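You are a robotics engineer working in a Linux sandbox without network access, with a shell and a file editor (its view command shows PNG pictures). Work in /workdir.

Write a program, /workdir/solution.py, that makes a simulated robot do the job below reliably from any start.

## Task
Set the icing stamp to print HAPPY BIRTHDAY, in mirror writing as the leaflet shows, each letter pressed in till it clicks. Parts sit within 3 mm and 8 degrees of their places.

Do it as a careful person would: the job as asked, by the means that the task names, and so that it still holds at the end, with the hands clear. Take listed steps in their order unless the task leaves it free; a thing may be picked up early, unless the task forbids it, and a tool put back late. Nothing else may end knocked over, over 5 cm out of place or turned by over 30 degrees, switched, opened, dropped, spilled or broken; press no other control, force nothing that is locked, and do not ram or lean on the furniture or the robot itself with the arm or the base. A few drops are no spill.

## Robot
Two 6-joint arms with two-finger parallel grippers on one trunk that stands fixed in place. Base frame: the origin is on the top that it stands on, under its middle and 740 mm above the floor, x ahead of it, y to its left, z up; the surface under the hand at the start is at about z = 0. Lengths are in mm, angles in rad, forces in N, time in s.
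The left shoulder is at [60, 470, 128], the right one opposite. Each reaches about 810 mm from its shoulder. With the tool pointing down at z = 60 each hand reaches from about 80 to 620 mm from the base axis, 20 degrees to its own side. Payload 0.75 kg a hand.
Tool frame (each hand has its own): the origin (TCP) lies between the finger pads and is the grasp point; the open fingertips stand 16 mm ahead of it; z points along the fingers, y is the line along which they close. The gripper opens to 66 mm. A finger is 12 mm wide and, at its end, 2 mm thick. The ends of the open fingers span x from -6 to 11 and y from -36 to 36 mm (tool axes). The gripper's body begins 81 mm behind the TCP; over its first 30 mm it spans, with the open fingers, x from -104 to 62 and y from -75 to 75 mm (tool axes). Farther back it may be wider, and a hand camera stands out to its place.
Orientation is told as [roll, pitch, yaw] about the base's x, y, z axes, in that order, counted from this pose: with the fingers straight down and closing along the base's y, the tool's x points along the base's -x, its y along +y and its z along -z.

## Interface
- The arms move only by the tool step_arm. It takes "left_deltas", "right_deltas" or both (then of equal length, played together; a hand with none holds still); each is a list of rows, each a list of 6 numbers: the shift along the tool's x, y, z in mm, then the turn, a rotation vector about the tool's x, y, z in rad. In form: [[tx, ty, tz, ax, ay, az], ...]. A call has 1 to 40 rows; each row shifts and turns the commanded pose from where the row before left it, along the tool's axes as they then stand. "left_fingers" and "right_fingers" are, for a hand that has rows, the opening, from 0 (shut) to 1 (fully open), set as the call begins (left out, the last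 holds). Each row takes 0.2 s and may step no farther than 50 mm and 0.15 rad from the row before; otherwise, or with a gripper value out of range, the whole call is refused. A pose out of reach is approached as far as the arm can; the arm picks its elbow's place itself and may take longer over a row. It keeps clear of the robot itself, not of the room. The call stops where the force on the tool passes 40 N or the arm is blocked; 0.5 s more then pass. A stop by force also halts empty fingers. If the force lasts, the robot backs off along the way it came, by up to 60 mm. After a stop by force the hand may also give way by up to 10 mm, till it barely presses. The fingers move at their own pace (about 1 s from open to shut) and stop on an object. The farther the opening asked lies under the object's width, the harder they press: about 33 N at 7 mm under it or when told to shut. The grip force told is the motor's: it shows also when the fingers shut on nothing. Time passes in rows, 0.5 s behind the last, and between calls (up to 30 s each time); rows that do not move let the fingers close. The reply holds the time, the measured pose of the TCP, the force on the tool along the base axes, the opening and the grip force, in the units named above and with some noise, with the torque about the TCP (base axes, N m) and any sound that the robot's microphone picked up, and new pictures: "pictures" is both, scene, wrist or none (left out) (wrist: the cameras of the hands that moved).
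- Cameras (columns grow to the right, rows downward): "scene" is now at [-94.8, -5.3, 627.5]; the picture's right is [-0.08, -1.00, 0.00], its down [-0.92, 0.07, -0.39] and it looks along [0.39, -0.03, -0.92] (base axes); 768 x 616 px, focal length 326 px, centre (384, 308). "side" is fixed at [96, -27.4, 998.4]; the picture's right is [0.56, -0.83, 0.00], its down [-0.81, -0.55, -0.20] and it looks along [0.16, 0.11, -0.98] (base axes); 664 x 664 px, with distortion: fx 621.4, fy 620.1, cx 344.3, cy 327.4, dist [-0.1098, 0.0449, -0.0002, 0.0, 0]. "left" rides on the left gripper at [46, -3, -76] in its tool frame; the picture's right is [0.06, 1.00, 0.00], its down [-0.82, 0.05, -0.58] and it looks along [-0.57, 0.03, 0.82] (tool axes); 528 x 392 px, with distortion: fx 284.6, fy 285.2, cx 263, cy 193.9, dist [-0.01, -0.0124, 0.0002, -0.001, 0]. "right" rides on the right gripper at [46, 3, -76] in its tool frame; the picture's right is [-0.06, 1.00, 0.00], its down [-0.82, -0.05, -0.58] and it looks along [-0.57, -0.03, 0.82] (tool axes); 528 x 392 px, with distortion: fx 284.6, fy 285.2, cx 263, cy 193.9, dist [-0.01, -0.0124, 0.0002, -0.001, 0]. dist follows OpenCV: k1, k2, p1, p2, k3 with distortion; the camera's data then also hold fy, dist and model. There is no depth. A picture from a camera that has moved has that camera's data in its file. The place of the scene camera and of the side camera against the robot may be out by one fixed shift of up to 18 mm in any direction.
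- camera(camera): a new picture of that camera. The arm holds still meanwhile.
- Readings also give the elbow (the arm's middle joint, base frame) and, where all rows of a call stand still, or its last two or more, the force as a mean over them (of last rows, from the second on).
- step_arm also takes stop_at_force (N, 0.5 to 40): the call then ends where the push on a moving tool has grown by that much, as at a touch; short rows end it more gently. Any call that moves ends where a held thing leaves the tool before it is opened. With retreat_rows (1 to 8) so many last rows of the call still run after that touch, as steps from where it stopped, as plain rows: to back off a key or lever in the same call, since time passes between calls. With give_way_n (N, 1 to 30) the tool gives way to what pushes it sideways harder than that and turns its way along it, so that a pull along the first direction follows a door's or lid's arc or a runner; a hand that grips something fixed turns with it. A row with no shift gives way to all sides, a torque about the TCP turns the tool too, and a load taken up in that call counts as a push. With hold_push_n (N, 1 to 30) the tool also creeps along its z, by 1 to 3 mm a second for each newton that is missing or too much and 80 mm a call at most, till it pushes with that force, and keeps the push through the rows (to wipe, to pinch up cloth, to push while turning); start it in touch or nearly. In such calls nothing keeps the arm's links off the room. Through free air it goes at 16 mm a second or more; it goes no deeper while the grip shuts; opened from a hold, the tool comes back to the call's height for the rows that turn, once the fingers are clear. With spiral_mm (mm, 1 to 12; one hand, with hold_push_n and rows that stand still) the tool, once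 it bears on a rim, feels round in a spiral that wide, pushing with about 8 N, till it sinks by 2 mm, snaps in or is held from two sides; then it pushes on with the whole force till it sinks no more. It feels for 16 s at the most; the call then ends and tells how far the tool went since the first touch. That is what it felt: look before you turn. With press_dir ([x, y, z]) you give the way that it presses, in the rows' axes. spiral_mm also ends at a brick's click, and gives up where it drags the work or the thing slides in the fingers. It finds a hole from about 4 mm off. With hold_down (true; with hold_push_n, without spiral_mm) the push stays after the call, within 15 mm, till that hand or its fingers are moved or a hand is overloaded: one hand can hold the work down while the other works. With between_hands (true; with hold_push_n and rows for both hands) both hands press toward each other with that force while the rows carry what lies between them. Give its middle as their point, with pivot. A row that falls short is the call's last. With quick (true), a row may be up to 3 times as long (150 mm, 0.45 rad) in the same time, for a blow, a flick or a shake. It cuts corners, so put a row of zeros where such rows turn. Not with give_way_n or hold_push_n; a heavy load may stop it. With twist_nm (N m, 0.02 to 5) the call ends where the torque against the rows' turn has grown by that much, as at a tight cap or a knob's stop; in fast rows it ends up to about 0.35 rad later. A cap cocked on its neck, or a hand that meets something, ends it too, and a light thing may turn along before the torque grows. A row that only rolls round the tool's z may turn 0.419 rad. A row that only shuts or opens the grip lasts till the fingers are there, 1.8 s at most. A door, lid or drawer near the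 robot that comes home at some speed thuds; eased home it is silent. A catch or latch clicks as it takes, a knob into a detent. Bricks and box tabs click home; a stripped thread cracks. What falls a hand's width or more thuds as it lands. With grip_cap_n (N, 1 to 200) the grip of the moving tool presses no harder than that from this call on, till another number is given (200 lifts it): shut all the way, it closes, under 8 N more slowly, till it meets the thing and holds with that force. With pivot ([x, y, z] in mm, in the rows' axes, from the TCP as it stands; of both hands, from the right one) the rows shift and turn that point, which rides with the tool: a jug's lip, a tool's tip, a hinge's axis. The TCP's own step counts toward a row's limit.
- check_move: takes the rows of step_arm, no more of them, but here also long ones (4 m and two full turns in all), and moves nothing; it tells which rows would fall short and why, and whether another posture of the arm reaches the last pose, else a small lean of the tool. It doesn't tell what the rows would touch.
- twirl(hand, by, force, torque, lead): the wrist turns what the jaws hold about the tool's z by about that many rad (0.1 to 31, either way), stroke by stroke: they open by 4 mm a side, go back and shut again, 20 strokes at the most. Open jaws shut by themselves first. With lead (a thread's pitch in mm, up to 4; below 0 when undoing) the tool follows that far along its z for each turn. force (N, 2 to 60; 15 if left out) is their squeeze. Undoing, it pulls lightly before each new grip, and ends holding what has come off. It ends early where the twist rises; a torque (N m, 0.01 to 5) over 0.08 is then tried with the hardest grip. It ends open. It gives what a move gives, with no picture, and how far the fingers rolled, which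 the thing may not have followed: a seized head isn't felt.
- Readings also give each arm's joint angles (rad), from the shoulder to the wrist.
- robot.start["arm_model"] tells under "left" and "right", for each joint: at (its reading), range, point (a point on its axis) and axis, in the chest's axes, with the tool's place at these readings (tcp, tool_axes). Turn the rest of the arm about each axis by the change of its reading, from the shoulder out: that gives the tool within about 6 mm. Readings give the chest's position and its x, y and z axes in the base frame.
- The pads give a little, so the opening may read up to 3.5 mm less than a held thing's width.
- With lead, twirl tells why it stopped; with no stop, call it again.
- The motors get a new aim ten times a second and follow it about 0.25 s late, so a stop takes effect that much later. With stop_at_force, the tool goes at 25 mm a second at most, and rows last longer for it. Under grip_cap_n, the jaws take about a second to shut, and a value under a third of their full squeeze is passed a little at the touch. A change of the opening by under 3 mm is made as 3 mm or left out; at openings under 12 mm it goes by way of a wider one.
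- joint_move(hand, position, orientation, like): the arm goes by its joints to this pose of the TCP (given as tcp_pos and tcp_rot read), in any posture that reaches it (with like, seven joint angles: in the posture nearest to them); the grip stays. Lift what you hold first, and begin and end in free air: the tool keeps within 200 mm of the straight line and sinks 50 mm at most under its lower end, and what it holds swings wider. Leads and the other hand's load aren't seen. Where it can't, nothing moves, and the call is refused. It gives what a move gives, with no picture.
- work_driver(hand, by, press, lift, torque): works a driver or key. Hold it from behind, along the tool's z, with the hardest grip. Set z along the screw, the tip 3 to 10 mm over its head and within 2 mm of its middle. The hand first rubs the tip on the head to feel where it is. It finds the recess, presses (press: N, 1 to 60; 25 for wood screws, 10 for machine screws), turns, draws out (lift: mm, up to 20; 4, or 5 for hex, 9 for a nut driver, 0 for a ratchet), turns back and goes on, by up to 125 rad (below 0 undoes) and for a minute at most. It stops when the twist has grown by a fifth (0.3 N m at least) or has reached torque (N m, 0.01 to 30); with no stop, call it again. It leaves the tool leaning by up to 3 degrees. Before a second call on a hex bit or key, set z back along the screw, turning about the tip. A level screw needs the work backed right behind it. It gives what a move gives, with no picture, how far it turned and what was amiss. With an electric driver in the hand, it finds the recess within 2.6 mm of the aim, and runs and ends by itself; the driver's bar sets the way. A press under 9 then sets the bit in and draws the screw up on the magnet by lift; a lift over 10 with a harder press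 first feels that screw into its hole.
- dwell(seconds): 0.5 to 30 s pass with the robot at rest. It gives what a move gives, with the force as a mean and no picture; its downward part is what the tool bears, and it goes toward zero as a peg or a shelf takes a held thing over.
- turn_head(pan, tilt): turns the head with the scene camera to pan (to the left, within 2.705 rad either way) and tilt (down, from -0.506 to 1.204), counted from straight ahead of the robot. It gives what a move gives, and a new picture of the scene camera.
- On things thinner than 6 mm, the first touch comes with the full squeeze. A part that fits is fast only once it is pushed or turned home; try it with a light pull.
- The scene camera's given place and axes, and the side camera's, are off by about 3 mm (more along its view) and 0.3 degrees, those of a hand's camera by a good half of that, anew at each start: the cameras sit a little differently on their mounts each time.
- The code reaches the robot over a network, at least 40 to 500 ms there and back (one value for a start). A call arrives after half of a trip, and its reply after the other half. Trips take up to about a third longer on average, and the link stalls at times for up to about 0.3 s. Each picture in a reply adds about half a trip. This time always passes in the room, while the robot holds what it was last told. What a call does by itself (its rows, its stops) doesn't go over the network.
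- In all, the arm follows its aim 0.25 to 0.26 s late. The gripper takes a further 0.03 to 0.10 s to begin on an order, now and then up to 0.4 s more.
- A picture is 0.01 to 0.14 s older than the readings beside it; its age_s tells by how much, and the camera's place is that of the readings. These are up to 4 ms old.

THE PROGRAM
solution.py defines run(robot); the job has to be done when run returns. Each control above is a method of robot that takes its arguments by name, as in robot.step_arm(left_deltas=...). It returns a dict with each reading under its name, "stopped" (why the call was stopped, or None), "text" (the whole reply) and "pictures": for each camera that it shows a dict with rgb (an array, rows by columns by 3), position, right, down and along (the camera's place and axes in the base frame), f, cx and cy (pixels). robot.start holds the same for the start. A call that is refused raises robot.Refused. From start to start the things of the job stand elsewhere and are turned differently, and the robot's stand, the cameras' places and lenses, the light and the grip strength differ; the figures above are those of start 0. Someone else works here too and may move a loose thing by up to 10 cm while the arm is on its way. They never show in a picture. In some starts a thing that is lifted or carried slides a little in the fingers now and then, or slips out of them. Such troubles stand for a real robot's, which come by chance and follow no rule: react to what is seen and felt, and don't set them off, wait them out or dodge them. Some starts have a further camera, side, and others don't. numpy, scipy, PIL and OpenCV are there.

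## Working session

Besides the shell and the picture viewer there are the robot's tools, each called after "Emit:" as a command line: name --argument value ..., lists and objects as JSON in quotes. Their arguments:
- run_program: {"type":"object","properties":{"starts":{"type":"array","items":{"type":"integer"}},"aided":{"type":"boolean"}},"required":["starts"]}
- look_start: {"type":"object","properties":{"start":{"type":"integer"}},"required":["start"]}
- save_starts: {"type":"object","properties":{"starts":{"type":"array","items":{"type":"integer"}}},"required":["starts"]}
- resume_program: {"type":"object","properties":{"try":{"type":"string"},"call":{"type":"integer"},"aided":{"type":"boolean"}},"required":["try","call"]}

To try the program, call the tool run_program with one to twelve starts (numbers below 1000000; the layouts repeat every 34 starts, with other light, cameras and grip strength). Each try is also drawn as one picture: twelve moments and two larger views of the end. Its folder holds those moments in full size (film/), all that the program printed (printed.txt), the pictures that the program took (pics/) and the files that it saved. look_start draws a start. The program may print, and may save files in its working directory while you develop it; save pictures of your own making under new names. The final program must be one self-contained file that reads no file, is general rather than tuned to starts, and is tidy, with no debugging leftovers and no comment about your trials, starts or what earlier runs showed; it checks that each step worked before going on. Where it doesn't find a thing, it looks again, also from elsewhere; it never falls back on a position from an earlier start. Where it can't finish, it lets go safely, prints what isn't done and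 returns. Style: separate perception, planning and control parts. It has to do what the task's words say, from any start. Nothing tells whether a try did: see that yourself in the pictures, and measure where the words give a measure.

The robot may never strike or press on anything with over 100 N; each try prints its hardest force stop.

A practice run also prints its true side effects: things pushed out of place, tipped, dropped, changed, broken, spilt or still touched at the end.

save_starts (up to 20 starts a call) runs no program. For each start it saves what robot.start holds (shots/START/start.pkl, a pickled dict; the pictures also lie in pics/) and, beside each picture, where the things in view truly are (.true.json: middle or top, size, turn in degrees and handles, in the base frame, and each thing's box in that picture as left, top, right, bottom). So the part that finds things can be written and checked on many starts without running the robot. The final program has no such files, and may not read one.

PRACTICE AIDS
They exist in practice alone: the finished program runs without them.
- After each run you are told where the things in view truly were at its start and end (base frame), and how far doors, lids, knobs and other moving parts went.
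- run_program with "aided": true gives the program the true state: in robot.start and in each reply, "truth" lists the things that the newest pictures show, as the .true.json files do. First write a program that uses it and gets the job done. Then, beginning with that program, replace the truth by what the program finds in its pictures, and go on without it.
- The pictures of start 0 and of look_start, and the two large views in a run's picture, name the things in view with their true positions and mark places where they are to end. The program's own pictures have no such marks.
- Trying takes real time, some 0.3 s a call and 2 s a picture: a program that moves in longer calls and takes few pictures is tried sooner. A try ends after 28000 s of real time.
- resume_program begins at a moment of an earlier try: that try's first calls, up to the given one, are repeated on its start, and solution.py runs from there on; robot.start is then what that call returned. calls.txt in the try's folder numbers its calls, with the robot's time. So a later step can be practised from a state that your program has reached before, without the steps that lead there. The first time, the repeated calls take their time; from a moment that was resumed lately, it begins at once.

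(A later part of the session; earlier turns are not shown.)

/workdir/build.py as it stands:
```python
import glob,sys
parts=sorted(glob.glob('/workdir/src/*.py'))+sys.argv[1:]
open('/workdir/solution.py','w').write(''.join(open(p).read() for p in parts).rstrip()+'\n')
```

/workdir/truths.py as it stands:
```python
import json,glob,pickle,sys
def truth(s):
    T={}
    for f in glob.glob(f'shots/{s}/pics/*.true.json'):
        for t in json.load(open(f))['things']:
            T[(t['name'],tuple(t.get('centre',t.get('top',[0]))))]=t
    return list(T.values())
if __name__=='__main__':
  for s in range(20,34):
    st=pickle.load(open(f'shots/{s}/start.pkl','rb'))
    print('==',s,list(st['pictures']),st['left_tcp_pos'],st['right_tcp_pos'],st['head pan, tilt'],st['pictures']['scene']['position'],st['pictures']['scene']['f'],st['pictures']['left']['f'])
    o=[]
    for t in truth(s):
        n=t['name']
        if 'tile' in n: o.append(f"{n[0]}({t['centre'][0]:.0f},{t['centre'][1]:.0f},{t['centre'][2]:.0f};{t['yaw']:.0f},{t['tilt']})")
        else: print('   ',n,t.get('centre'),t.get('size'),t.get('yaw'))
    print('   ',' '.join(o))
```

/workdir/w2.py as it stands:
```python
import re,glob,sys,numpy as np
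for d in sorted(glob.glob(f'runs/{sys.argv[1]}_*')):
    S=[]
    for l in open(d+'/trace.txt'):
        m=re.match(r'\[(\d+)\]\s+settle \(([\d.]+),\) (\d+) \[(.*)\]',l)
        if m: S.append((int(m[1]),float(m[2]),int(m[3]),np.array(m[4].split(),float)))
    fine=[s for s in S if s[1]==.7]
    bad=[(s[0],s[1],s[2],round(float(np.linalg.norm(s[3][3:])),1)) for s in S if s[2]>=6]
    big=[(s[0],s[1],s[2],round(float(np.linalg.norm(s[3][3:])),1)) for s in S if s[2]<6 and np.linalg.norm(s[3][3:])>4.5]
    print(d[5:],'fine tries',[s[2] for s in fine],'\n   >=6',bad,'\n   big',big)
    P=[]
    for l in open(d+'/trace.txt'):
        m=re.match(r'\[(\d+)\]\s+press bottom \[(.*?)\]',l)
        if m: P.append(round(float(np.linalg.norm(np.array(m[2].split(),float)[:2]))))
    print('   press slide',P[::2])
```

```bash
cd /workdir; export OMP_NUM_THREADS=1; python build.py dev_tail.py; python -c "import solution"; timeout 400 python sim_plan.py 3 4 2>&1 | tail -3
```

```text
3 8s 10 6 ls 10 rU
```

Emit:
run_program --starts '[117,119,132,133,134,135]' --aided true

```text
start 117: the program ran to its end; ended at 1797 s after 1118 calls; force stops 1, the hardest at 44 N; side effects: none; picture: runs/026_start117/film.png
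truly, at the start (base frame, mm): icing stamp middle [185.0, 280.0, 17.0], turned -19.0 degrees; h-letter tile middle [304.0, 90.0, 8.0], turned 177.0 degrees; a-letter tile middle [422.0, 449.0, 8.0], turned -57.0 degrees; p-letter tile middle [347.0, 220.0, 8.0], turned -11.0 degrees; p-letter tile middle [357.0, 107.0, 8.0], turned 102.0 degrees; y-letter tile middle [457.0, 123.0, 8.0], turned 4.0 degrees; b-letter tile middle [581.0, -143.0, 8.0], turned 83.0 degrees; i-letter tile middle [262.0, -40.0, 8.0], turned -74.0 degrees; r-letter tile middle [315.0, 46.0, 8.0], turned -84.0 degrees; t-letter tile middle [283.0, 387.0, 8.0], turned -77.0 degrees; h-letter tile middle [307.0, 154.0, 8.0], turned -167.0 degrees; d-letter tile middle [396.0, 349.0, 8.0], turned 82.0 degrees; a-letter tile middle [137.0, 33.0, 8.0], turned 171.0 degrees; y-letter tile middle [421.0, 24.0, 8.0], turned 167.0 degrees; roller handle middle [385.0, -460.0, 103.0], turned -90.0 degrees; zigzag ring middle [356.0, -588.0, 5.0], turned 90.0 degrees
truly, at the end (base frame, mm): icing stamp middle [205.0, 293.0, 17.0], turned -21.0 degrees; h-letter tile middle [185.0, 275.0, 37.0], turned -21.0 degrees; a-letter tile middle [142.0, 292.0, 37.0], turned -21.0 degrees; p-letter tile middle [192.0, 324.0, 37.0], turned -21.0 degrees; p-letter tile middle [213.0, 316.0, 37.0], turned -21.0 degrees; y-letter tile middle [170.0, 332.0, 37.0], turned -21.0 degrees; b-letter tile middle [271.0, 242.0, 37.0], turned -22.0 degrees; i-letter tile middle [249.0, 250.0, 37.0], turned -21.0 degrees; r-letter tile middle [228.0, 258.0, 37.0], turned -21.0 degrees; t-letter tile middle [207.0, 267.0, 37.0], turned -21.0 degrees; h-letter tile middle [256.0, 299.0, 37.0], turned -21.0 degrees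; d-letter tile middle [164.0, 283.0, 37.0], turned -21.0 degrees; a-letter tile middle [235.0, 307.0, 37.0], turned -21.0 degrees; y-letter tile middle [121.0, 300.0, 37.0], turned -22.0 degrees; roller handle middle [385.0, -460.0, 103.0], turned -90.0 degrees; e-letter tile middle [338.0, 354.0, 11.0], turned 85.0 degrees
Setback: a tile is not where it was.
Setback: no tile is to be made out at [301.  90.].
Setback: the tile is not to be seen in the fingers.
Setback: the tile is not to be seen in the fingers.
Setback: the left arm was stopped: stopped in row 4 (left hand): the arm was blocked (upper arm on something outside); the commanded pose is now the measured one.
Done: every letter of HAPPY BIRTHDAY has clicked into its socket.
seated 13 prints 6

start 119: the program ran to its end; ended at 1424 s after 829 calls; force stops 0; side effects: none; picture: runs/026_start119/film.png
truly, at the start (base frame, mm): icing stamp middle [173.0, 124.0, 17.0], turned -139.0 degrees; h-letter tile middle [103.0, 312.0, 8.0], turned -38.0 degrees; a-letter tile middle [384.0, 182.0, 8.0], turned -47.0 degrees; p-letter tile middle [348.0, 135.0, 8.0], turned -3.0 degrees; p-letter tile middle [336.0, 437.0, 8.0], turned 109.0 degrees; y-letter tile middle [330.0, 5.0, 8.0], turned 132.0 degrees; b-letter tile middle [366.0, 50.0, 8.0], turned 27.0 degrees; i-letter tile middle [105.0, -19.0, 8.0], turned -97.0 degrees; r-letter tile middle [188.0, 472.0, 8.0], turned -148.0 degrees; t-letter tile middle [193.0, 311.0, 8.0], turned -105.0 degrees; h-letter tile middle [336.0, 212.0, 8.0], turned 56.0 degrees; d-letter tile middle [189.0, 256.0, 8.0], turned 98.0 degrees; a-letter tile middle [348.0, 343.0, 8.0], turned -44.0 degrees; y-letter tile middle [430.0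, 181.0, 8.0], turned 51.0 degrees; v-letter tile middle [227.0, 0.0, 11.0], turned 93.0 degrees; l-letter tile middle [354.0, -54.0, 11.0], turned -97.0 degrees
truly, at the end (base frame, mm): icing stamp middle [173.0, 130.0, 17.0], turned -140.0 degrees; h-letter tile middle [166.0, 156.0, 37.0], turned -139.0 degrees; a-letter tile middle [171.0, 97.0, 37.0], turned -140.0 degrees; p-letter tile middle [189.0, 112.0, 37.0], turned -139.0 degrees; p-letter tile middle [206.0, 127.0, 37.0], turned -140.0 degrees; y-letter tile middle [224.0, 142.0, 37.0], turned -140.0 degrees; b-letter tile middle [96.0, 96.0, 37.0], turned -139.0 degrees; i-letter tile middle [114.0, 111.0, 37.0], turned -140.0 degrees; r-letter tile middle [131.0, 126.0, 37.0], turned -140.0 degrees; t-letter tile middle [149.0, 141.0, 37.0], turned -140.0 degrees; h-letter tile middle [154.0, 82.0, 37.0], turned -140.0 degrees; d-letter tile middle [184.0, 171.0, 37.0], turned -140.0 degrees; a-letter tile middle [201.0, 186.0, 37.0], turned -140.0 degrees; y-letter tile middle [219.0, 201.0, 37.0], turned -139.0 degrees; roller handle middle [335.0, -460.0, 103.0], turned -90.0 degrees; e-letter tile middle [288.0, 354.0, 11.0], turned 85.0 degrees
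Setback: no tile is to be made out at [102. -18.].
Done: every letter of HAPPY BIRTHDAY has clicked into its socket.
seated 13 prints 2

start 132: the program ran to its end; ended at 1376 s after 932 calls; force stops 0; side effects: none; picture: runs/026_start132/film.png
truly, at the start (base frame, mm): icing stamp middle [300.0, 162.0, 17.0], turned -89.0 degrees; h-letter tile middle [249.0, 399.0, 8.0], turned 176.0 degrees; a-letter tile middle [432.0, -4.0, 8.0], turned -110.0 degrees; p-letter tile middle [438.0, -142.0, 8.0], turned -179.0 degrees; p-letter tile middle [419.0, 326.0, 8.0], turned 140.0 degrees; y-letter tile middle [201.0, 124.0, 8.0], turned 90.0 degrees; b-letter tile middle [419.0, -85.0, 8.0], turned -146.0 degrees; i-letter tile middle [111.0, -23.0, 8.0], turned -120.0 degrees; r-letter tile middle [123.0, 341.0, 8.0], turned -98.0 degrees; t-letter tile middle [137.0, 150.0, 8.0], turned 62.0 degrees; h-letter tile middle [271.0, 301.0, 8.0], turned 138.0 degrees; d-letter tile middle [197.0, 418.0, 8.0], turned 134.0 degrees; a-letter tile middle [244.0, 350.0, 8.0], turned -31.0 degrees; y-letter tile middle [404.0, 189.0, 8.0], turned 144.0 degrees; l-letter tile middle [354.0, -54.0, 11.0], turned -97.0 degrees; v-letter tile middle [227.0, 0.0, 11.0], turned 93.0 degrees
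truly, at the end (base frame, mm): icing stamp middle [300.0, 164.0, 17.0], turned -90.0 degrees; h-letter tile middle [275.0, 175.0, 37.0], turned -89.0 degrees; a-letter tile middle [275.0, 221.0, 37.0], turned -89.0 degrees; p-letter tile middle [323.0, 187.0, 37.0], turned -89.0 degrees; p-letter tile middle [324.0, 164.0, 37.0], turned -89.0 degrees; y-letter tile middle [323.0, 210.0, 37.0], turned -88.0 degrees; b-letter tile middle [276.0, 83.0, 37.0], turned -89.0 degrees; i-letter tile middle [276.0, 106.0, 37.0], turned -89.0 degrees; r-letter tile middle [276.0, 129.0, 37.0], turned -89.0 degrees; t-letter tile middle [276.0, 152.0, 37.0], turned -89.0 degrees; h-letter tile middle [324.0, 118.0, 37.0], turned -89.0 degrees; d-letter tile middle [275.0, 198.0, 37.0], turned -89.0 degrees; a-letter tile middle [324.0, 141.0, 37.0], turned -89.0 degrees; y-letter tile middle [275.0, 244.0, 37.0], turned -89.0 degrees; roller handle middle [335.0, -460.0, 103.0], turned -90.0 degrees; e-letter tile middle [288.0, 354.0, 11.0], turned 85.0 degrees
Done: every letter of HAPPY BIRTHDAY has clicked into its socket.
seated 13 prints 1

start 133: the program ran to its end; ended at 1645 s after 960 calls; force stops 0; side effects: none; picture: runs/026_start133/film.png
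truly, at the start (base frame, mm): icing stamp middle [304.0, 154.0, 17.0], turned -96.0 degrees; h-letter tile middle [429.0, 115.0, 8.0], turned -147.0 degrees; a-letter tile middle [420.0, 488.0, 8.0], turned -123.0 degrees; p-letter tile middle [151.0, 72.0, 8.0], turned -177.0 degrees; p-letter tile middle [184.0, 181.0, 8.0], turned -138.0 degrees; y-letter tile middle [400.0, -13.0, 8.0], turned -43.0 degrees; b-letter tile middle [389.0, 36.0, 8.0], turned -80.0 degrees; i-letter tile middle [269.0, 4.0, 8.0], turned 20.0 degrees; r-letter tile middle [351.0, 298.0, 8.0], turned -110.0 degrees; t-letter tile middle [119.0, 206.0, 8.0], turned -55.0 degrees; h-letter tile middle [94.0, -116.0, 8.0], turned 116.0 degrees; d-letter tile middle [356.0, 446.0, 8.0], turned -65.0 degrees; a-letter tile middle [132.0, 282.0, 8.0], turned 64.0 degrees; y-letter tile middle [227.0, -56.0, 8.0], turned 172.0 degrees; roller handle middle [335.0, -460.0, 103.0], turned -90.0 degrees; leaflet middle [589.0, -460.0, 133.0], turned -90.0 degrees
truly, at the end (base frame, mm): icing stamp middle [302.0, 157.0, 17.0], turned -96.0 degrees; h-letter tile middle [321.0, 109.0, 37.0], turned -95.0 degrees; a-letter tile middle [284.0, 217.0, 37.0], turned -96.0 degrees; p-letter tile middle [328.0, 177.0, 37.0], turned -95.0 degrees; p-letter tile middle [326.0, 154.0, 37.0], turned -96.0 degrees; y-letter tile middle [331.0, 200.0, 37.0], turned -96.0 degrees; b-letter tile middle [270.0, 79.0, 37.0], turned -96.0 degrees; i-letter tile middle [272.0, 102.0, 37.0], turned -95.0 degrees; r-letter tile middle [275.0, 125.0, 37.0], turned -96.0 degrees; t-letter tile middle [277.0, 148.0, 37.0], turned -96.0 degrees; h-letter tile middle [280.0, 171.0, 37.0], turned -95.0 degrees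; d-letter tile middle [282.0, 194.0, 37.0], turned -95.0 degrees; a-letter tile middle [324.0, 132.0, 37.0], turned -95.0 degrees; y-letter tile middle [287.0, 240.0, 37.0], turned -96.0 degrees; roller handle middle [335.0, -460.0, 103.0], turned -90.0 degrees; e-letter tile middle [288.0, 354.0, 11.0], turned 85.0 degrees
Setback: a tile is not where it was.
Setback: no tile is to be made out at [351. 451.].
Done: every letter of HAPPY BIRTHDAY has clicked into its socket.
seated 13 prints 3

start 134: the program ran to its end; ended at 1488 s after 931 calls; force stops 0; side effects: none; picture: runs/026_start134/film.png
truly, at the start (base frame, mm): icing stamp middle [315.0, 150.0, 17.0], turned -90.0 degrees; h-letter tile middle [210.0, 219.0, 8.0], turned 131.0 degrees; a-letter tile middle [123.0, 113.0, 8.0], turned 34.0 degrees; p-letter tile middle [174.0, -142.0, 8.0], turned -137.0 degrees; p-letter tile middle [490.0, 432.0, 8.0], turned 97.0 degrees; y-letter tile middle [314.0, 12.0, 8.0], turned -155.0 degrees; b-letter tile middle [410.0, 125.0, 8.0], turned -139.0 degrees; i-letter tile middle [225.0, 311.0, 8.0], turned 136.0 degrees; r-letter tile middle [370.0, 370.0, 8.0], turned 30.0 degrees; t-letter tile middle [404.0, 36.0, 8.0], turned -129.0 degrees; h-letter tile middle [260.0, -111.0, 8.0], turned 94.0 degrees; d-letter tile middle [112.0, 324.0, 8.0], turned 21.0 degrees; a-letter tile middle [228.0, 419.0, 8.0], turned -51.0 degrees; y-letter tile middle [440.0, 218.0, 8.0], turned -14.0 degrees; l-letter tile middle [354.0, -54.0, 11.0], turned -97.0 degrees; v-letter tile middle [227.0, 0.0, 11.0], turned 93.0 degrees
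truly, at the end (base frame, mm): icing stamp middle [313.0, 153.0, 17.0], turned -90.0 degrees; h-letter tile middle [336.0, 107.0, 37.0], turned -91.0 degrees; a-letter tile middle [336.0, 130.0, 37.0], turned -91.0 degrees; p-letter tile middle [337.0, 153.0, 37.0], turned -91.0 degrees; p-letter tile middle [337.0, 176.0, 37.0], turned -90.0 degrees; y-letter tile middle [337.0, 199.0, 37.0], turned -91.0 degrees; b-letter tile middle [288.0, 73.0, 37.0], turned -91.0 degrees; i-letter tile middle [288.0, 96.0, 37.0], turned -91.0 degrees; r-letter tile middle [288.0, 119.0, 37.0], turned -91.0 degrees; t-letter tile middle [289.0, 142.0, 37.0], turned -92.0 degrees; h-letter tile middle [289.0, 165.0, 37.0], turned -91.0 degrees; d-letter tile middle [289.0, 188.0, 37.0], turned -91.0 degrees; a-letter tile middle [289.0, 211.0, 37.0], turned -91.0 degrees; y-letter tile middle [289.0, 234.0, 37.0], turned -90.0 degrees; roller handle middle [335.0, -460.0, 103.0], turned -90.0 degrees; e-letter tile middle [288.0, 354.0, 11.0], turned 85.0 degrees
Setback: no tile is to be made out at [386. 126.].
Done: every letter of HAPPY BIRTHDAY has clicked into its socket.
seated 13 prints 2

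start 135: the program ran to its end; ended at 1368 s after 946 calls; force stops 0; side effects: none; picture: runs/026_start135/film.png
truly, at the start (base frame, mm): icing stamp middle [397.0, 220.0, 17.0], turned 10.0 degrees; h-letter tile middle [247.0, 252.0, 8.0], turned -64.0 degrees; a-letter tile middle [317.0, 91.0, 8.0], turned 140.0 degrees; p-letter tile middle [268.0, -33.0, 8.0], turned -101.0 degrees; p-letter tile middle [268.0, 359.0, 8.0], turned 104.0 degrees; y-letter tile middle [167.0, 288.0, 8.0], turned 122.0 degrees; b-letter tile middle [447.0, 76.0, 8.0], turned -55.0 degrees; i-letter tile middle [251.0, 147.0, 8.0], turned -25.0 degrees; r-letter tile middle [322.0, 351.0, 8.0], turned -90.0 degrees; t-letter tile middle [435.0, 387.0, 8.0], turned 31.0 degrees; h-letter tile middle [507.0, 49.0, 8.0], turned -155.0 degrees; d-letter tile middle [361.0, 483.0, 8.0], turned -1.0 degrees; a-letter tile middle [323.0, -45.0, 8.0], turned 45.0 degrees; y-letter tile middle [407.0, 33.0, 8.0], turned -170.0 degrees; v-letter tile middle [277.0, 50.0, 11.0], turned 93.0 degrees; l-letter tile middle [404.0, -4.0, 11.0], turned -97.0 degrees
truly, at the end (base frame, mm): icing stamp middle [395.0, 220.0, 17.0], turned 10.0 degrees; h-letter tile middle [437.0, 252.0, 37.0], turned 10.0 degrees; a-letter tile middle [414.0, 248.0, 37.0], turned 12.0 degrees; p-letter tile middle [369.0, 240.0, 37.0], turned 11.0 degrees; p-letter tile middle [391.0, 244.0, 37.0], turned 9.0 degrees; y-letter tile middle [320.0, 182.0, 37.0], turned 11.0 degrees; b-letter tile middle [479.0, 210.0, 37.0], turned 11.0 degrees; i-letter tile middle [456.0, 206.0, 37.0], turned 11.0 degrees; r-letter tile middle [434.0, 202.0, 37.0], turned 12.0 degrees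; t-letter tile middle [411.0, 198.0, 37.0], turned 10.0 degrees; h-letter tile middle [388.0, 194.0, 37.0], turned 11.0 degrees; d-letter tile middle [366.0, 190.0, 37.0], turned 11.0 degrees; a-letter tile middle [343.0, 186.0, 37.0], turned 11.0 degrees; y-letter tile middle [346.0, 236.0, 37.0], turned 11.0 degrees; roller handle middle [385.0, -410.0, 103.0], turned -90.0 degrees; e-letter tile middle [338.0, 404.0, 11.0], turned 85.0 degrees
Done: every letter of HAPPY BIRTHDAY has clicked into its socket.
seated 13 prints 1
```

```bash
cd /workdir; export OMP_NUM_THREADS=1; python w2.py 026; grep -n "PRINT" runs/026_start117/trace.txt | cut -c1-160; grep -v "stops so far: 1, the hardest at 44 N'\]$" runs/026_start117/trace.txt > v/t.txt; grep -B14 -A6 "PRINT Setback: the tile is not\|PRINT Setback: the left" v/t.txt | cut -c1-170
```

```text
026_start117 fine tries [1, 1, 1, 5, 7, 1, 1, 6, 7, 2, 1, 1, 2, 5, 3, 8, 3, 8, 8, 8, 1, 1] 
   >=6 [(466, 0.7, 7, 0.3), (544, 0.7, 6, 0.6), (657, 0.7, 7, 0.1), (954, 0.7, 8, 0.7), (990, 0.7, 8, 0.9), (1011, 0.7, 8, 3.0), (1061, 0.7, 8, 0.5)] 
   big []
   press slide [0, 1, 1, 0, 1, 0, 1, 0, 2, 3, 0, 0, 1, 0, 2, 1, 0, 0, 1, 1, 1, 0, 4, 6, 1, 3, 5, 2, 3, 3]
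026_start119 fine tries [1, 5, 1, 4, 1, 2, 7, 1, 1, 1, 3, 1, 2] 
   >=6 [(676, 0.7, 7, 0.5)] 
   big []
   press slide [0, 1, 0, 0, 0, 0, 0, 0, 1, 1, 0, 1, 1]
026_start132 fine tries [4, 2, 1, 6, 2, 3, 3, 4, 1, 7, 2, 1, 4] 
   >=6 [(632, 1.5, 6, 3.5), (687, 0.7, 6, 0.7), (846, 0.7, 7, 0.8)] 
   big [(568, 1.5, 2, 5.4)]
   press slide [0, 0, 0, 0, 0, 1, 1, 0, 0, 0, 1, 0, 0]
026_start133 fine tries [2, 4, 4, 6, 3, 6, 5, 8, 2, 2, 6, 1, 5] 
   >=6 [(497, 0.7, 6, 0.9), (552, 0.7, 6, 0.5), (615, 0.7, 8, 1.0), (852, 0.7, 6, 0.6)] 
   big []
   press slide [1, 1, 0, 0, 0, 1, 0, 1, 1, 1, 1, 1, 1]
026_start134 fine tries [8, 2, 1, 7, 1, 2, 2, 4, 4, 5, 7, 1, 2] 
   >=6 [(187, 0.7, 8, 2.4), (684, 0.7, 7, 0.3), (872, 0.7, 7, 0.8)] 
   big [(114, 1.5, 2, 5.6)]
   press slide [0, 0, 0, 1, 0, 0, 0, 0, 1, 0, 1, 0, 0]
026_start135 fine tries [2, 1, 1, 1, 3, 2, 5, 1, 8, 1, 1, 8, 1] 
   >=6 [(836, 0.7, 8, 1.7), (912, 0.7, 8, 1.4)] 
   big []
   press slide [1, 0, 0, 0, 1, 1, 0, 0, 0, 0, 0, 0, 0]
89:[215] PRINT Setback: a tile is not where it was.
104:[253] PRINT Setback: no tile is to be made out at [301.  90.].
223:[428] PRINT Setback: the tile is not to be seen in the fingers.
364:[509] PRINT Setback: the tile is not to be seen in the fingers.
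1159:[1021] PRINT Setback: the left arm was stopped: stopped in row 4 (left hand): the arm was blocked (upper arm on something outside); the commanded pose is n
1320:[1118] PRINT Done: every letter of HAPPY BIRTHDAY has clicked into its socket.
[413]    sight_socket tile (22, 23) [-0.3 -0.1  0.7  0.1  0.1  0. ]
[413]    read None
[413]    fit_stamp_nearby stamp (125, 141) [ 0.3 -0.1 -0.   0.2  0.1  0.1]
[413]      stamp at [184.6 283.1   0.1] -18.9
[413]      hold [ 1.6  6.7 -0.2  3.4 -0.5 -1. ]
[418]      settle (0.7,) 5 [-0.3 -0.3 -0.2  0.2 -0.2  0.6]
[419]    advance bottom [-0.5 -0.   7.3] [ 0.3  0.3 -0.4] force [-4.9  5.9  0.2] w 18.9
[420]    advance bottom [-0.8  0.2  4.4] [ 0.1 -0.1 -0.3] force [3.8 0.  2.9] w 18.9
[421]    advance bottom [-0.2  0.   1. ] [ 0.2 -0.1 -0.2] force [ 0.  -0.4  7.7] w 18.9
[422]    press bottom [-0.2  0.4  0.3] [ 0.5 -0.5 -1. ] force [-4.3 -3.2 29.7] w 18.9
[423]    press bottom [-0.4  0.4  0.6] [ 0.5 -0.3 -0.7] force [-0.5  3.   8.5] w 18.9
[424]    press bottom [ 0.5  0.6 -0.8] [ 1.1 -1.  -2.1] force [-5.8 -4.2 36. ] w 19.0
[425]    press bottom [ 0.5  0.5 -0.8] [ 0.4 -0.3 -0.7] force [-0.5  2.   7.7] w 19.0
[428]    sight_socket tile None 
[428] PRINT Setback: the tile is not to be seen in the fingers.
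[431] spots 14 [[578, -142], [409, -52], [261, -39], [280, 1], [420, 25], [315, 48], [458, 123], [424, 451]] [523.3 159.2] [ 544.2 -460.6] stamp [184.6 283.1]
[438]      settle (2.0,) 2 [ 0.1  0.  -0.1 -0.7  0.2 -1.1]
[439]      settle (2.0,) 1 [ 0.1 -0.2  0.   0.5 -0.6  0.6]
[443] SET 2 P [358.6 106. ]
[446]    take tile (27, 28) [ 0.1 -0.   0.4 -1.7  0.3  1. ]
[450]      settle (1.5,) 4 [ 0.  -0.3 -0.3 -0.4 -0.1  0.8]
--
[499]      hold [ 0.1 -4.5 -0.2 -0.5 -0.1  2.2]
[500]      settle (1.5,) 1 [ 0.2 -0.1 -0.5  0.6 -0.5  0. ]
[501]    sight_socket tile (20, 20) [-0.   0.3 -0.1 -0.2  0.   0.2]
[501]    read P
[501]    fit_stamp_nearby stamp (126, 140) [ 0.3 -0.2 -0.   0.1  0.   0. ]
[501]      stamp at [188.  284.6   0. ] -20.0
[501]      hold [ 0.3 -4.8 -0.1 -0.4 -0.1  2.1]
[502]      settle (0.7,) 1 [ 0.  -0.3 -0.2  0.  -0.1  0.3]
[503]    advance bottom [-0.4  0.3  7.4] [ 0.2 -0.3 -0.1] force [ 2.  -0.6  2. ] w 18.9
[504]    advance bottom [ 0.1 -0.2  5.3] [ 0.3 -0.1 -0.1] force [-0.2  0.4  5.4] w 18.9
[505]    advance bottom [ 0.1 -0.2  5.1] [-0.  -0.2 -0.7] force [ 1.2 -0.3 24.6] w 18.9
[506]    press bottom [0.2 0.4 4.9] [ 0.6 -0.7 -2. ] force [-6.  -2.5 29. ] w 18.9
[507]    press bottom [0.1 0.4 4.9] [ 0.3 -0.5 -1.4] force [-2.1  4.1 21.3] w 18.9
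[509]    sight_socket tile None 
[509] PRINT Setback: the tile is not to be seen in the fingers.
[512] spots 13 [[578, -142], [409, -52], [261, -39], [280, 1], [420, 25], [315, 48], [458, 123], [424, 451]] [523.3 159.2] [ 544.2 -460.6] stamp [188.  284.6]
[518]      settle (2.0,) 1 [-0.2 -0.4 -0.2 -0.3 -0.4  0.9]
[519]      settle (2.0,) 1 [ 0.1 -0.1  0.1  0.2  0.   0.9]
[524]    evidence [104.6]
[524]    evidence [103.6]
[524]    inspect rest (44, 49) [ 0.5 -0.2 11.5]
--
[1003]    fit_stamp_nearby stamp (147, 177) [-0.1 -0.4  0.1 -0.   0.1  0.8]
[1003]      stamp at [202.9 290.5   0.8] -21.4
[1003]      hold [ -4.4 -29.1  -1.6  -5.1   0.8   7. ]
[1011]      settle (0.7,) 8 [ 0.2  0.  -0.3  0.9  0.9 -2.7]
[1012]    advance bottom [ 0.5 -0.   7.6] [ 0.1 -0.   0. ] force [-0.2  4.4  0.4] w 18.9
[1013]    advance bottom [-0.4  0.3  3.9] [-0.1 -0.1  0.1] force [ 1.1 -0.8  4.2] w 18.9
[1014]    advance bottom [-0.6  0.2 -0.3] [-0.3 -0.1  0.1] force [-0.1 -1.7  4.2] w 18.9
[1015]    press bottom [-0.8  1.  -1.4] [ 0.1 -0.5 -0.5] force [-1.5 -7.4 16.6] w 18.9
[1016]    press bottom [-2.4  1.8 -2.2] [ 0.3 -0.  -0.2] force [-0.8  0.9  3.7] w 18.9
[1017]    press bottom [-2.2  2.1 -3.3] [ 0.6 -0.4 -1. ] force [ 0.6 -9.9 24.1] w 18.9
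[1018]    press bottom [-4.   2.6 -3.1] [ 0.6  0.1 -0.6] force [-1.2  1.4 -0.7] w 18.9
[1019]    press bottom [-3.8  2.9 -3.5] [ 0.9 -0.2 -1.3] force [-2.1 -7.9 29.9] w 18.9
[1020]    press bottom [-4.1  2.6 -3.2] [ 0.6  0.4 -0.6] force [-4.   4.8  4.7] w 18.9
[1021]    reply step_arm stopped in row 4 (left hand): the arm was blocked (upper arm on something outside); the commanded pose is now the measured one ['the left upper a
[1021] PRINT Setback: the left arm was stopped: stopped in row 4 (left hand): the arm was blocked (upper arm on something outside); the commanded pose is now the measured
[1022]    reply step_arm None ['the left upper arm leant on something, up to 40 N', 'hardest press of base, trunk or arm so far: 47 N', 'stops so far: 2, the hardest at 4
[1024]    reply step_arm None ['hardest press of base, trunk or arm so far: 47 N', 'stops so far: 2, the hardest at 44 N']
[1025]    reply turn_head None ['hardest press of base, trunk or arm so far: 47 N', 'stops so far: 2, the hardest at 44 N']
[1025] spots 6 [] [523.3 159.2] [ 544.2 -460.6] stamp [202.9 290.5]
[1026]    reply step_arm None ['hardest press of base, trunk or arm so far: 47 N', 'stops so far: 2, the hardest at 44 N']
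[1030]    reply step_arm None ['hardest press of base, trunk or arm so far: 47 N', 'stops so far: 2, the hardest at 44 N']
```

```bash
cd /workdir && ls && wc -l src/* && ls runs 2>/dev/null | tail -20; ls -d *026* */026* 2>/dev/null
```

```text
build.py
c1.py
c2.py
cams0.pkl
crop.py
dev.py
dev_tail.py
drop_tail.py
e1.py
e10.py
e11.py
e12.py
e13.py
e14.py
e15.py
e16.py
e17.py
e18.py
e2.py
e3.py
e4.py
e5.py
e6.py
e7.py
e8.py
e9.py
ed.py
g1.py
g2.py
g3.py
g4.py
g5.py
g6.py
k1.py
k2.py
kin0.py
l1.py
l2.py
l3.py
leaf_all.py
leaflets.pkl
lib.py
m1.py
m2.pkl
m2.py
m3.py
m4.py
mont.py
p1.py
p2.py
pics
q1.py
q2.py
q3.py
q4.py
q5.py
q6.py
q7.py
rest.pkl
runs
s1.py
s2.py
shots
show.py
show2.py
sim_plan.py
solution.py
spots.pkl
src
src_v1
src_v2
src_v3
src_v4
src_v5
start0
t1.py
t10.py
t11.py
t12.py
t13.py
t2.py
t3.py
t4.py
t5.py
t6.py
t7.py
t8.py
t9.py
t9b.py
trace.txt
truths.py
v
w1.py
w10.py
w2.py
w3.py
w4.py
w5.py
w6.py
w7.py
w8.py
w9.py
x1.py
x2.py
y1.py
y2.py
y3.py
y4.py
y5.py
y6.py
y7.py
y8.py
y9.py
z1.py
z2.py
z3.py
z4.py
z5.py
zm.py
  272 src/a_head.py
  596 src/b_percep.py
   56 src/c_calib.py
  483 src/d_plan.py
  228 src/f_arm.py
  392 src/g_job.py
 2027 total
024_start106
024_start108
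024_start111
024_start112
024_start115
024_start117
024_start119
024_start121
025_start105
025_start127
025_start128
025_start129
025_start130
025_start131
026_start117
026_start119
026_start132
026_start133
026_start134
026_start135
runs/026_start117
runs/026_start119
runs/026_start132
runs/026_start133
runs/026_start134
runs/026_start135
```

```bash
cd /workdir && cat src/g_job.py
```

```text
class Job:
    """The job from start to end; each step checks its outcome and raises Setback if it is amiss."""
    GAZES = ((0.4, 1.05), (0.0, 1.0), (0.8, 1.05), (0.4, 0.8))
    DEPTH = RIM - FLOOR
    PRESSES = ((18.0, 6.0), (24.0, 4.0), (30.0, 3.0))
    MOST_SETBACKS, MOST_STOPS = 60, 8

    def __init__(self, robot):
        self.robot = robot
        self.arms = {side: Arm(robot, side) for side in ("left", "right")}
        self.workplace = Workplace()
        self.tactics = Tactics({side: arm.planner for side, arm in self.arms.items()}, self.workplace, self.can_reach)
        self.scene_shift = np.zeros(3)
        self.ready = False
        self.parked = set()
        self.current = self.held = None
        self.searches = 0
        self.faults = {}

    # ---- The arms take turns
    def park(self, side):
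        if side not in self.parked:
            self.arms[side].withdraw(self.workplace.room())
            self.parked.add(side)

    def use(self, side):
        """An arm, with the other one out of its way."""
        self.park("right" if side == "left" else "left")
        self.parked.discard(side)
        return self.arms[side]

    def can_reach(self, side, pose, room, play):
        """Whether an arm can come down on a pose, with some play round it."""
        self.park("right" if side == "left" else "left")
        onward = [shifted(pose, play * way) for way in (X, Y, -X, -Y, -Z)]
        return self.arms[side].way_to(backed(pose, Tactics.HOVER), room, onward) is not None

    def look_from(self, viewpoints):
        """The arm and its view from the first of some viewpoints that can be reached, or None."""
        for side, pose in islice(viewpoints, 16):
            with suppress(NoPath):
                arm = self.use(side)
                arm.go(pose, self.workplace.room())
                return arm, arm.look()
        return None

    # ---- Getting ready
    def glances(self, gazes):
        """Views of the table from the head, past the parked arms."""
        for side in ("right", "left"):
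            self.park(side)
        for pan, tilt in gazes:
            picture = self.robot.turn_head(pan=pan, tilt=tilt)["pictures"]["scene"]
            yield View(picture, shifted(stated_camera_pose(picture), self.scene_shift))

    def overview(self):
        """A view from the head and the stamp's pose in it; the leaflet's size tells the camera's true height."""
        for view in self.glances(self.GAZES):
            leaflet = find_leaflet(view, (-20, 340), 12)
            if leaflet is not None:
                self.scene_shift[2] -= leaflet[2, 3]
                view.pose = shifted(view.pose, -leaflet[2, 3] * Z)
                self.workplace.leaflet = laid_flat(leaflet)
            stamp = find_stamp(view, self.workplace.seated)
            if stamp is not None and self.workplace.leaflet is not None:
                return view, stamp
        raise Setback("the stamp and its leaflet are not to be seen")

    def find_neighbour(self):
        for view in self.glances(((-0.2, 1.0), (0.1, 1.0), (-0.6, 0.9))):
            leaflet = find_leaflet(view, (-560, -340), 0.5)
            if leaflet is not None:
                return laid_flat(leaflet)
        raise Setback("the other kit's leaflet is not to be seen")

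    def study_stamp(self, side, count):
        """Gathers a hand's pictures of the stamp for its calibration."""
        arm, shots = self.arms[side], []
        arm.set_fingers(FULL_OPENING)
        for pose in self.tactics.stamp_viewpoints(side, count):
            if look := self.look_from([(side, pose)]):
                shots.append((look[1].picture, arm.angles))
        arm.set_fingers(USUAL_OPENING)
        return Calibration(arm.linkage, arm.stated_mount, shots)

    def prepare(self):
        """Ties both arms and the scene camera to the stamp, which has to lie still meanwhile."""
        workplace = self.workplace
        before = workplace.stamp = self.overview()[1]
        workplace.neighbour = self.find_neighbour()
        calibrations = {"left": self.study_stamp("left", 10), "right": self.study_stamp("right", 6)}
        view, after = self.overview()
        if not self.same_place(before, after, 2):
            raise Setback("the stamp has been moved")
        stamp = solve_calibrations(list(calibrations.values()), after)
        if stamp is None:
            raise Setback("the hands' pictures of the stamp do not agree")
        for side, calibration in calibrations.items():
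            self.arms[side].calibration = calibration
        shift = stamp[:3, 3] - after[:3, 3]
        self.scene_shift += shift
        view.pose = shifted(view.pose, shift)
        workplace.leaflet, workplace.neighbour = shifted(workplace.leaflet, shift), shifted(workplace.neighbour, shift)
        workplace.stamp, workplace.doubt, self.ready = stamp, 2.0, True
        workplace.note_tiles(view)

    @staticmethod
    def same_place(stamp, other, play):
        return abs(difference(stamp, other) * [0, 0, STAMP_HALF[0], 1, 1, 0]).max() < play

    # ---- Looking for things
    def survey(self):
        """Catches up with whatever has been moved."""
        view, stamp = self.overview()
        if not self.same_place(stamp, self.workplace.stamp, 4):
            self.workplace.stamp = stamp
        self.workplace.note_tiles(view)

    def search(self):
        """Looks for further tiles, each time in another way; gives False once all ways are used up."""
        self.searches += 1
        if self.searches == 1:
            self.survey()
        elif self.searches == 2:
            self.workplace.blanks.clear()
            self.workplace.suspect_stamp()
            for view in self.glances(self.GAZES):
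                self.workplace.note_tiles(view)
        elif self.searches == 3:
            for spot in self.tactics.sweep():
                if look := self.look_from(self.tactics.viewpoints(spot, away=150.0)):
                    self.workplace.note_tiles(look[1], close=True)
        elif self.searches == 4:
            self.workplace.tiles = [Tile(tile.spot, tile.level) for tile in self.workplace.tiles]
        return self.searches <= 4

    def looks_at(self, tile, **stance):
        """Up to four close views of a tile, each from another side."""
        for _ in range(4):
            look = self.look_from(self.tactics.viewpoints(tile.spot, tile.viewpoints[-3:], tile.level, **stance))
            if look is None:
                return
            tile.viewpoints.append(look[0].pose)
            yield look[1]

    def inspect_stamp(self, tile):
        """Finds the pose of a tile that may have fallen on the stamp; strikes it off if there is none."""
        stamp, seated, views = self.workplace.stamp, self.workplace.seated, []
        for view in self.looks_at(tile, away=85.0, lean=18 * DEG):
            seen = fit_stamp_nearby(view, stamp, seated)
            if seen is not None:
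                views.append(View(view.picture, stamp @ inverse(seen) @ view.pose))
        if not views:
            raise Setback("the stamp is not where it was")
        pose = find_fallen_tile(views, stamp, seated)
        return self.workplace.tiles.remove(tile) if pose is None else tile.put(pose)

    def inspect(self, tile):
        """Finds a tile's pose and the side of its letter; reads the letter if it is on top."""
        body, evidence = None, np.zeros(4)
        for count, view in enumerate(self.looks_at(tile), 1):
            fit = find_resting_tile(view, tile.spot) if body is None else fit_tile(view, body, RESTING, 8)
            if fit is None and body is None and count == 2:
                break
            if fit is None:
                continue
            body, tile.spot = fit.pose, fit.pose[:2, 3]
            if self.workplace.twin_of(tile):
                return self.workplace.tiles.remove(tile)
            self.workplace.note_tiles(view, close=True)
            evidence += letter_evidence(view, letter_sides(body))
            second, first = np.sort(evidence)[-2:]
            if count == 4 or (first > second + 3 and (first > 1 or count == 3)):
                pose = letter_sides(body)[evidence.argmax()]
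                if not is_upright(pose):
                    return tile.put(levelled(pose))
                if self.read(tile, view, pose):
                    return None
        if body is None:
            self.workplace.tiles.remove(tile)
            self.workplace.blanks.append(tile.spot)
        raise Setback(f"no tile is to be made out at {tile.spot.round()}")

    @staticmethod
    def read(tile, view, pose):
        reading = read_letter(view, tile.as_before(pose))
        if reading is not None:
            tile.letter = reading[0]
            tile.put(levelled(reading[1]))
        return reading is not None

    # ---- Handling tiles
    def take(self, tile, grip):
        """Takes a tile and lifts it clear."""
        arm = self.use(grip.side)
        arm.opening = grip.opening
        arm.go(backed(tile.pose @ grip.hold, Tactics.HOVER), self.workplace.room())
        fit = fit_tile(arm.look(), tile.pose, RESTING, 12)
        if fit is None:
            raise Setback("a tile is not where it was")
        tile.put(fit.pose if tile.level else levelled(fit.pose))
        goal = shifted(tile.pose, np.clip(fit.pose[2, 3] - tile.pose[2, 3], -2.5, 2.5) * Z) @ grip.hold
        arm.settle(backed(goal, 20), 1.5)
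        arm.settle(goal, 1.5, tries=2)
        arm.set_fingers(0)
        if not (12 < arm.width < 2 * (MOUTH[0] + WALL) if tile.level else grip.fits(arm.width)):
            arm.set_fingers(grip.opening)
            raise Setback("the fingers have not closed on the tile alone")
        self.held = tile, grip
        arm.travel(line(arm.pose, backed(goal, Tactics.HOVER)))
        if tile.level and fit_stamp_nearby(arm.look(), self.workplace.stamp, self.workplace.seated) is None:
            arm.travel(line(arm.pose, backed(goal, 3)))
            arm.set_fingers(grip.opening)
            raise Setback("the stamp has come along with a tile")
        return arm

    def put_down(self, place):
        tile, grip = self.held
        arm, goal = self.use(grip.side), place @ grip.hold
        arm.go(backed(goal, Tactics.HOVER), self.workplace.room(tile))
        arm.settle(backed(goal, 18), 2.0, tries=3)
        arm.settle(goal, 2.0, tries=1)
        if not arm.laden:
            raise Setback("a tile has slipped from the fingers")
        arm.set_fingers(grip.opening)
        self.held = None
        tile.put(levelled(place))
        if tile.level or not grip.is_square:
            tile.forget()
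        tile.level = 0.0
        arm.travel(line(arm.pose, backed(goal, Tactics.HOVER)))

    def carry(self, tile, move):
        """Takes a tile and puts it down as planned; if that stands it up, reads its letter."""
        arm = self.take(tile, move.grip)
        self.put_down(move.place)
        if tile.pose is not None and is_upright(tile.pose):
            view = arm.look()
            fit = fit_tile(view, tile.pose, RESTING, 8)
            if fit is None or not self.read(tile, view, fit.pose):
                tile.forget()

    def fetch(self, index):
        """A tile that stands ready for a socket and the grip for it, or None if no tile is left to try."""
        while tile := self.workplace.candidate(TEXT[index]):
            self.current = tile
            if tile.pose is None:
                (self.inspect_stamp if tile.level else self.inspect)(tile)
                continue
            grip = self.tactics.setting_grip(tile, index) if tile.letter else None
            if grip is not None:
                return tile, grip
            move = self.tactics.move(tile, index if tile.letter else None)
            tile.moves += 1
            if move is None:
                tile.setbacks += 3
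            else:
                tile.setbacks += tile.moves > 4
                self.carry(tile, move)
        self.current = None
        return None

    # ---- Setting tiles
    def sight_stamp(self, view):
        stamp = fit_stamp_nearby(view, self.workplace.stamp, self.workplace.seated)
        if stamp is None:
            raise Setback("the stamp is not where it was")
        self.workplace.stamp = laid_flat(stamp)
        return stamp

    def sight_socket(self, arm, hold, index):
        """One look that tells how the tile sits in the fingers and where the stamp is."""
        view = arm.look()
        tile = fit_tile(view, arm.pose @ inverse(hold), [1.5 * DEG, 6 * DEG, 1.5 * DEG, 3, 0.5, 2], 4, arm.pose[:3, :3])
        if tile is None:
            raise Setback("the tile is not to be seen in the fingers")
        if shows_other_letter(view, tile.pose, TEXT[index]):
            raise Setback("the tile in the fingers is not the right one, or not the right way round")
        return inverse(tile.pose) @ arm.pose, self.sight_stamp(view.without(apply(tile.pose, corners(*tile_box(1.5)))))

    def line_up(self, arm, hold, index):
        """Brings the held tile just over its socket; returns its hold and the tool's pose once it is seated."""
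        for lift, play, tries in ((self.DEPTH + 8, 1.5, 6), (self.DEPTH + 3, 0.7, 8)):
            hold, stamp = self.sight_socket(arm, hold, index)
            if apply(hold, TIP)[2] + TILE_HALF[2] < self.DEPTH + 1 or hold[2, 2] > -0.8:
                raise Setback("the tile has slid too far in the fingers")
            arm.settle(stamp @ socket_pose(index, lift) @ hold, play, tries=tries)
        return hold, stamp @ socket_pose(index) @ hold

    def push_home(self, arm, hold, seat):
        """Lowers a lined-up tile and presses it; tells whether it clicked."""
        clicks = arm.clicks
        with suppress(Setback):
            for lift in (self.DEPTH + 0.5, self.DEPTH - 2, 0):
                arm.advance(shifted(seat, lift * Z))
            for force, most in self.PRESSES:
                if arm.clicks == clicks and arm.pose[2, 3] - seat[2, 3] < most:
                    arm.press(apply(inverse(hold), -TILE_HALF * Z), force)
        return arm.clicks > clicks

    def insert(self, tile, grip, index):
        workplace, hold = self.workplace, grip.hold
        arm = self.take(tile, grip)
        arm.go(workplace.stamp @ socket_pose(index, self.DEPTH + 26) @ hold, workplace.room(tile))
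        for _ in range(5):
            hold, seat = self.line_up(arm, hold, index)
            if self.push_home(arm, hold, seat):
                break
            arm.rise(25)
        else:
            raise Setback("the tile does not go into its socket")
        self.current = self.held = None
        workplace.tiles.remove(tile)
        workplace.seated.append(index)
        arm.set_fingers(USUAL_OPENING)
        arm.rise(35)
        view = arm.look()
        if shows_other_letter(view, self.sight_stamp(view) @ socket_pose(index), TEXT[index]):
            self.faults[index] = "does not read right"

    def set_letter(self, index):
        while (fetched := self.fetch(index)) is None:
            if not self.search():
                self.faults[index] = "has no tile that could be found and taken"
                return
        self.insert(*fetched, index)
        self.searches = 0

    # ---- The whole job
    def let_go(self):
        """Puts a tile that is still in the fingers on a free spot."""
        if self.held is None:
            return
        tile, grip = self.held
        arm = self.arms[grip.side]
        arm.set_fingers(0)
        if arm.laden:
            move = self.tactics.placing(tile, grip, 0.0, None)
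            self.put_down(shifted(tile.pose, Z) if move is None else move.place)
        else:
            arm.set_fingers(USUAL_OPENING)
            self.workplace.suspect_stamp()
        self.held = None

    def recover(self):
        """After a setback: looks the table over, frees the hands and doubts the tile that was being handled."""
        tile = self.current
        self.survey()
        self.let_go()
        if tile is not None:
            tile.setbacks += 1
            tile.forget()
        self.current = None

    def carry_on(self):
        if self.ready:
            self.recover()
        else:
            self.prepare()
        for index in range(len(TEXT)):
            if index not in self.workplace.seated and index not in self.faults:
                self.set_letter(index)

    def attempt(self, step, *arguments):
        """Runs a step and tells whether it went through."""
        try:
            step(*arguments)
        except (Setback, self.robot.Refused, ValueError, cv2.error) as trouble:
            print(f"Setback: {trouble}.")
            return False
        return True

    def work(self):
        for _ in range(self.MOST_SETBACKS):
            if self.attempt(self.carry_on) or sum(arm.stops for arm in self.arms.values()) >= self.MOST_STOPS:
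                break
        for _ in range(3):
            self.attempt(self.let_go)
        for side in ("right", "left"):
            self.attempt(self.park, side)
        self.report()

    def report(self):
        faults = {index: "is not set" for index in range(len(TEXT)) if index not in self.workplace.seated} | self.faults
        for index in sorted(faults):
            print(f"Not done: letter {index + 1}, {TEXT[index]}, {faults[index]}.")
        if not faults:
            print("Done: every letter of HAPPY BIRTHDAY has clicked into its socket.")


def run(robot):
    Job(robot).work()
```

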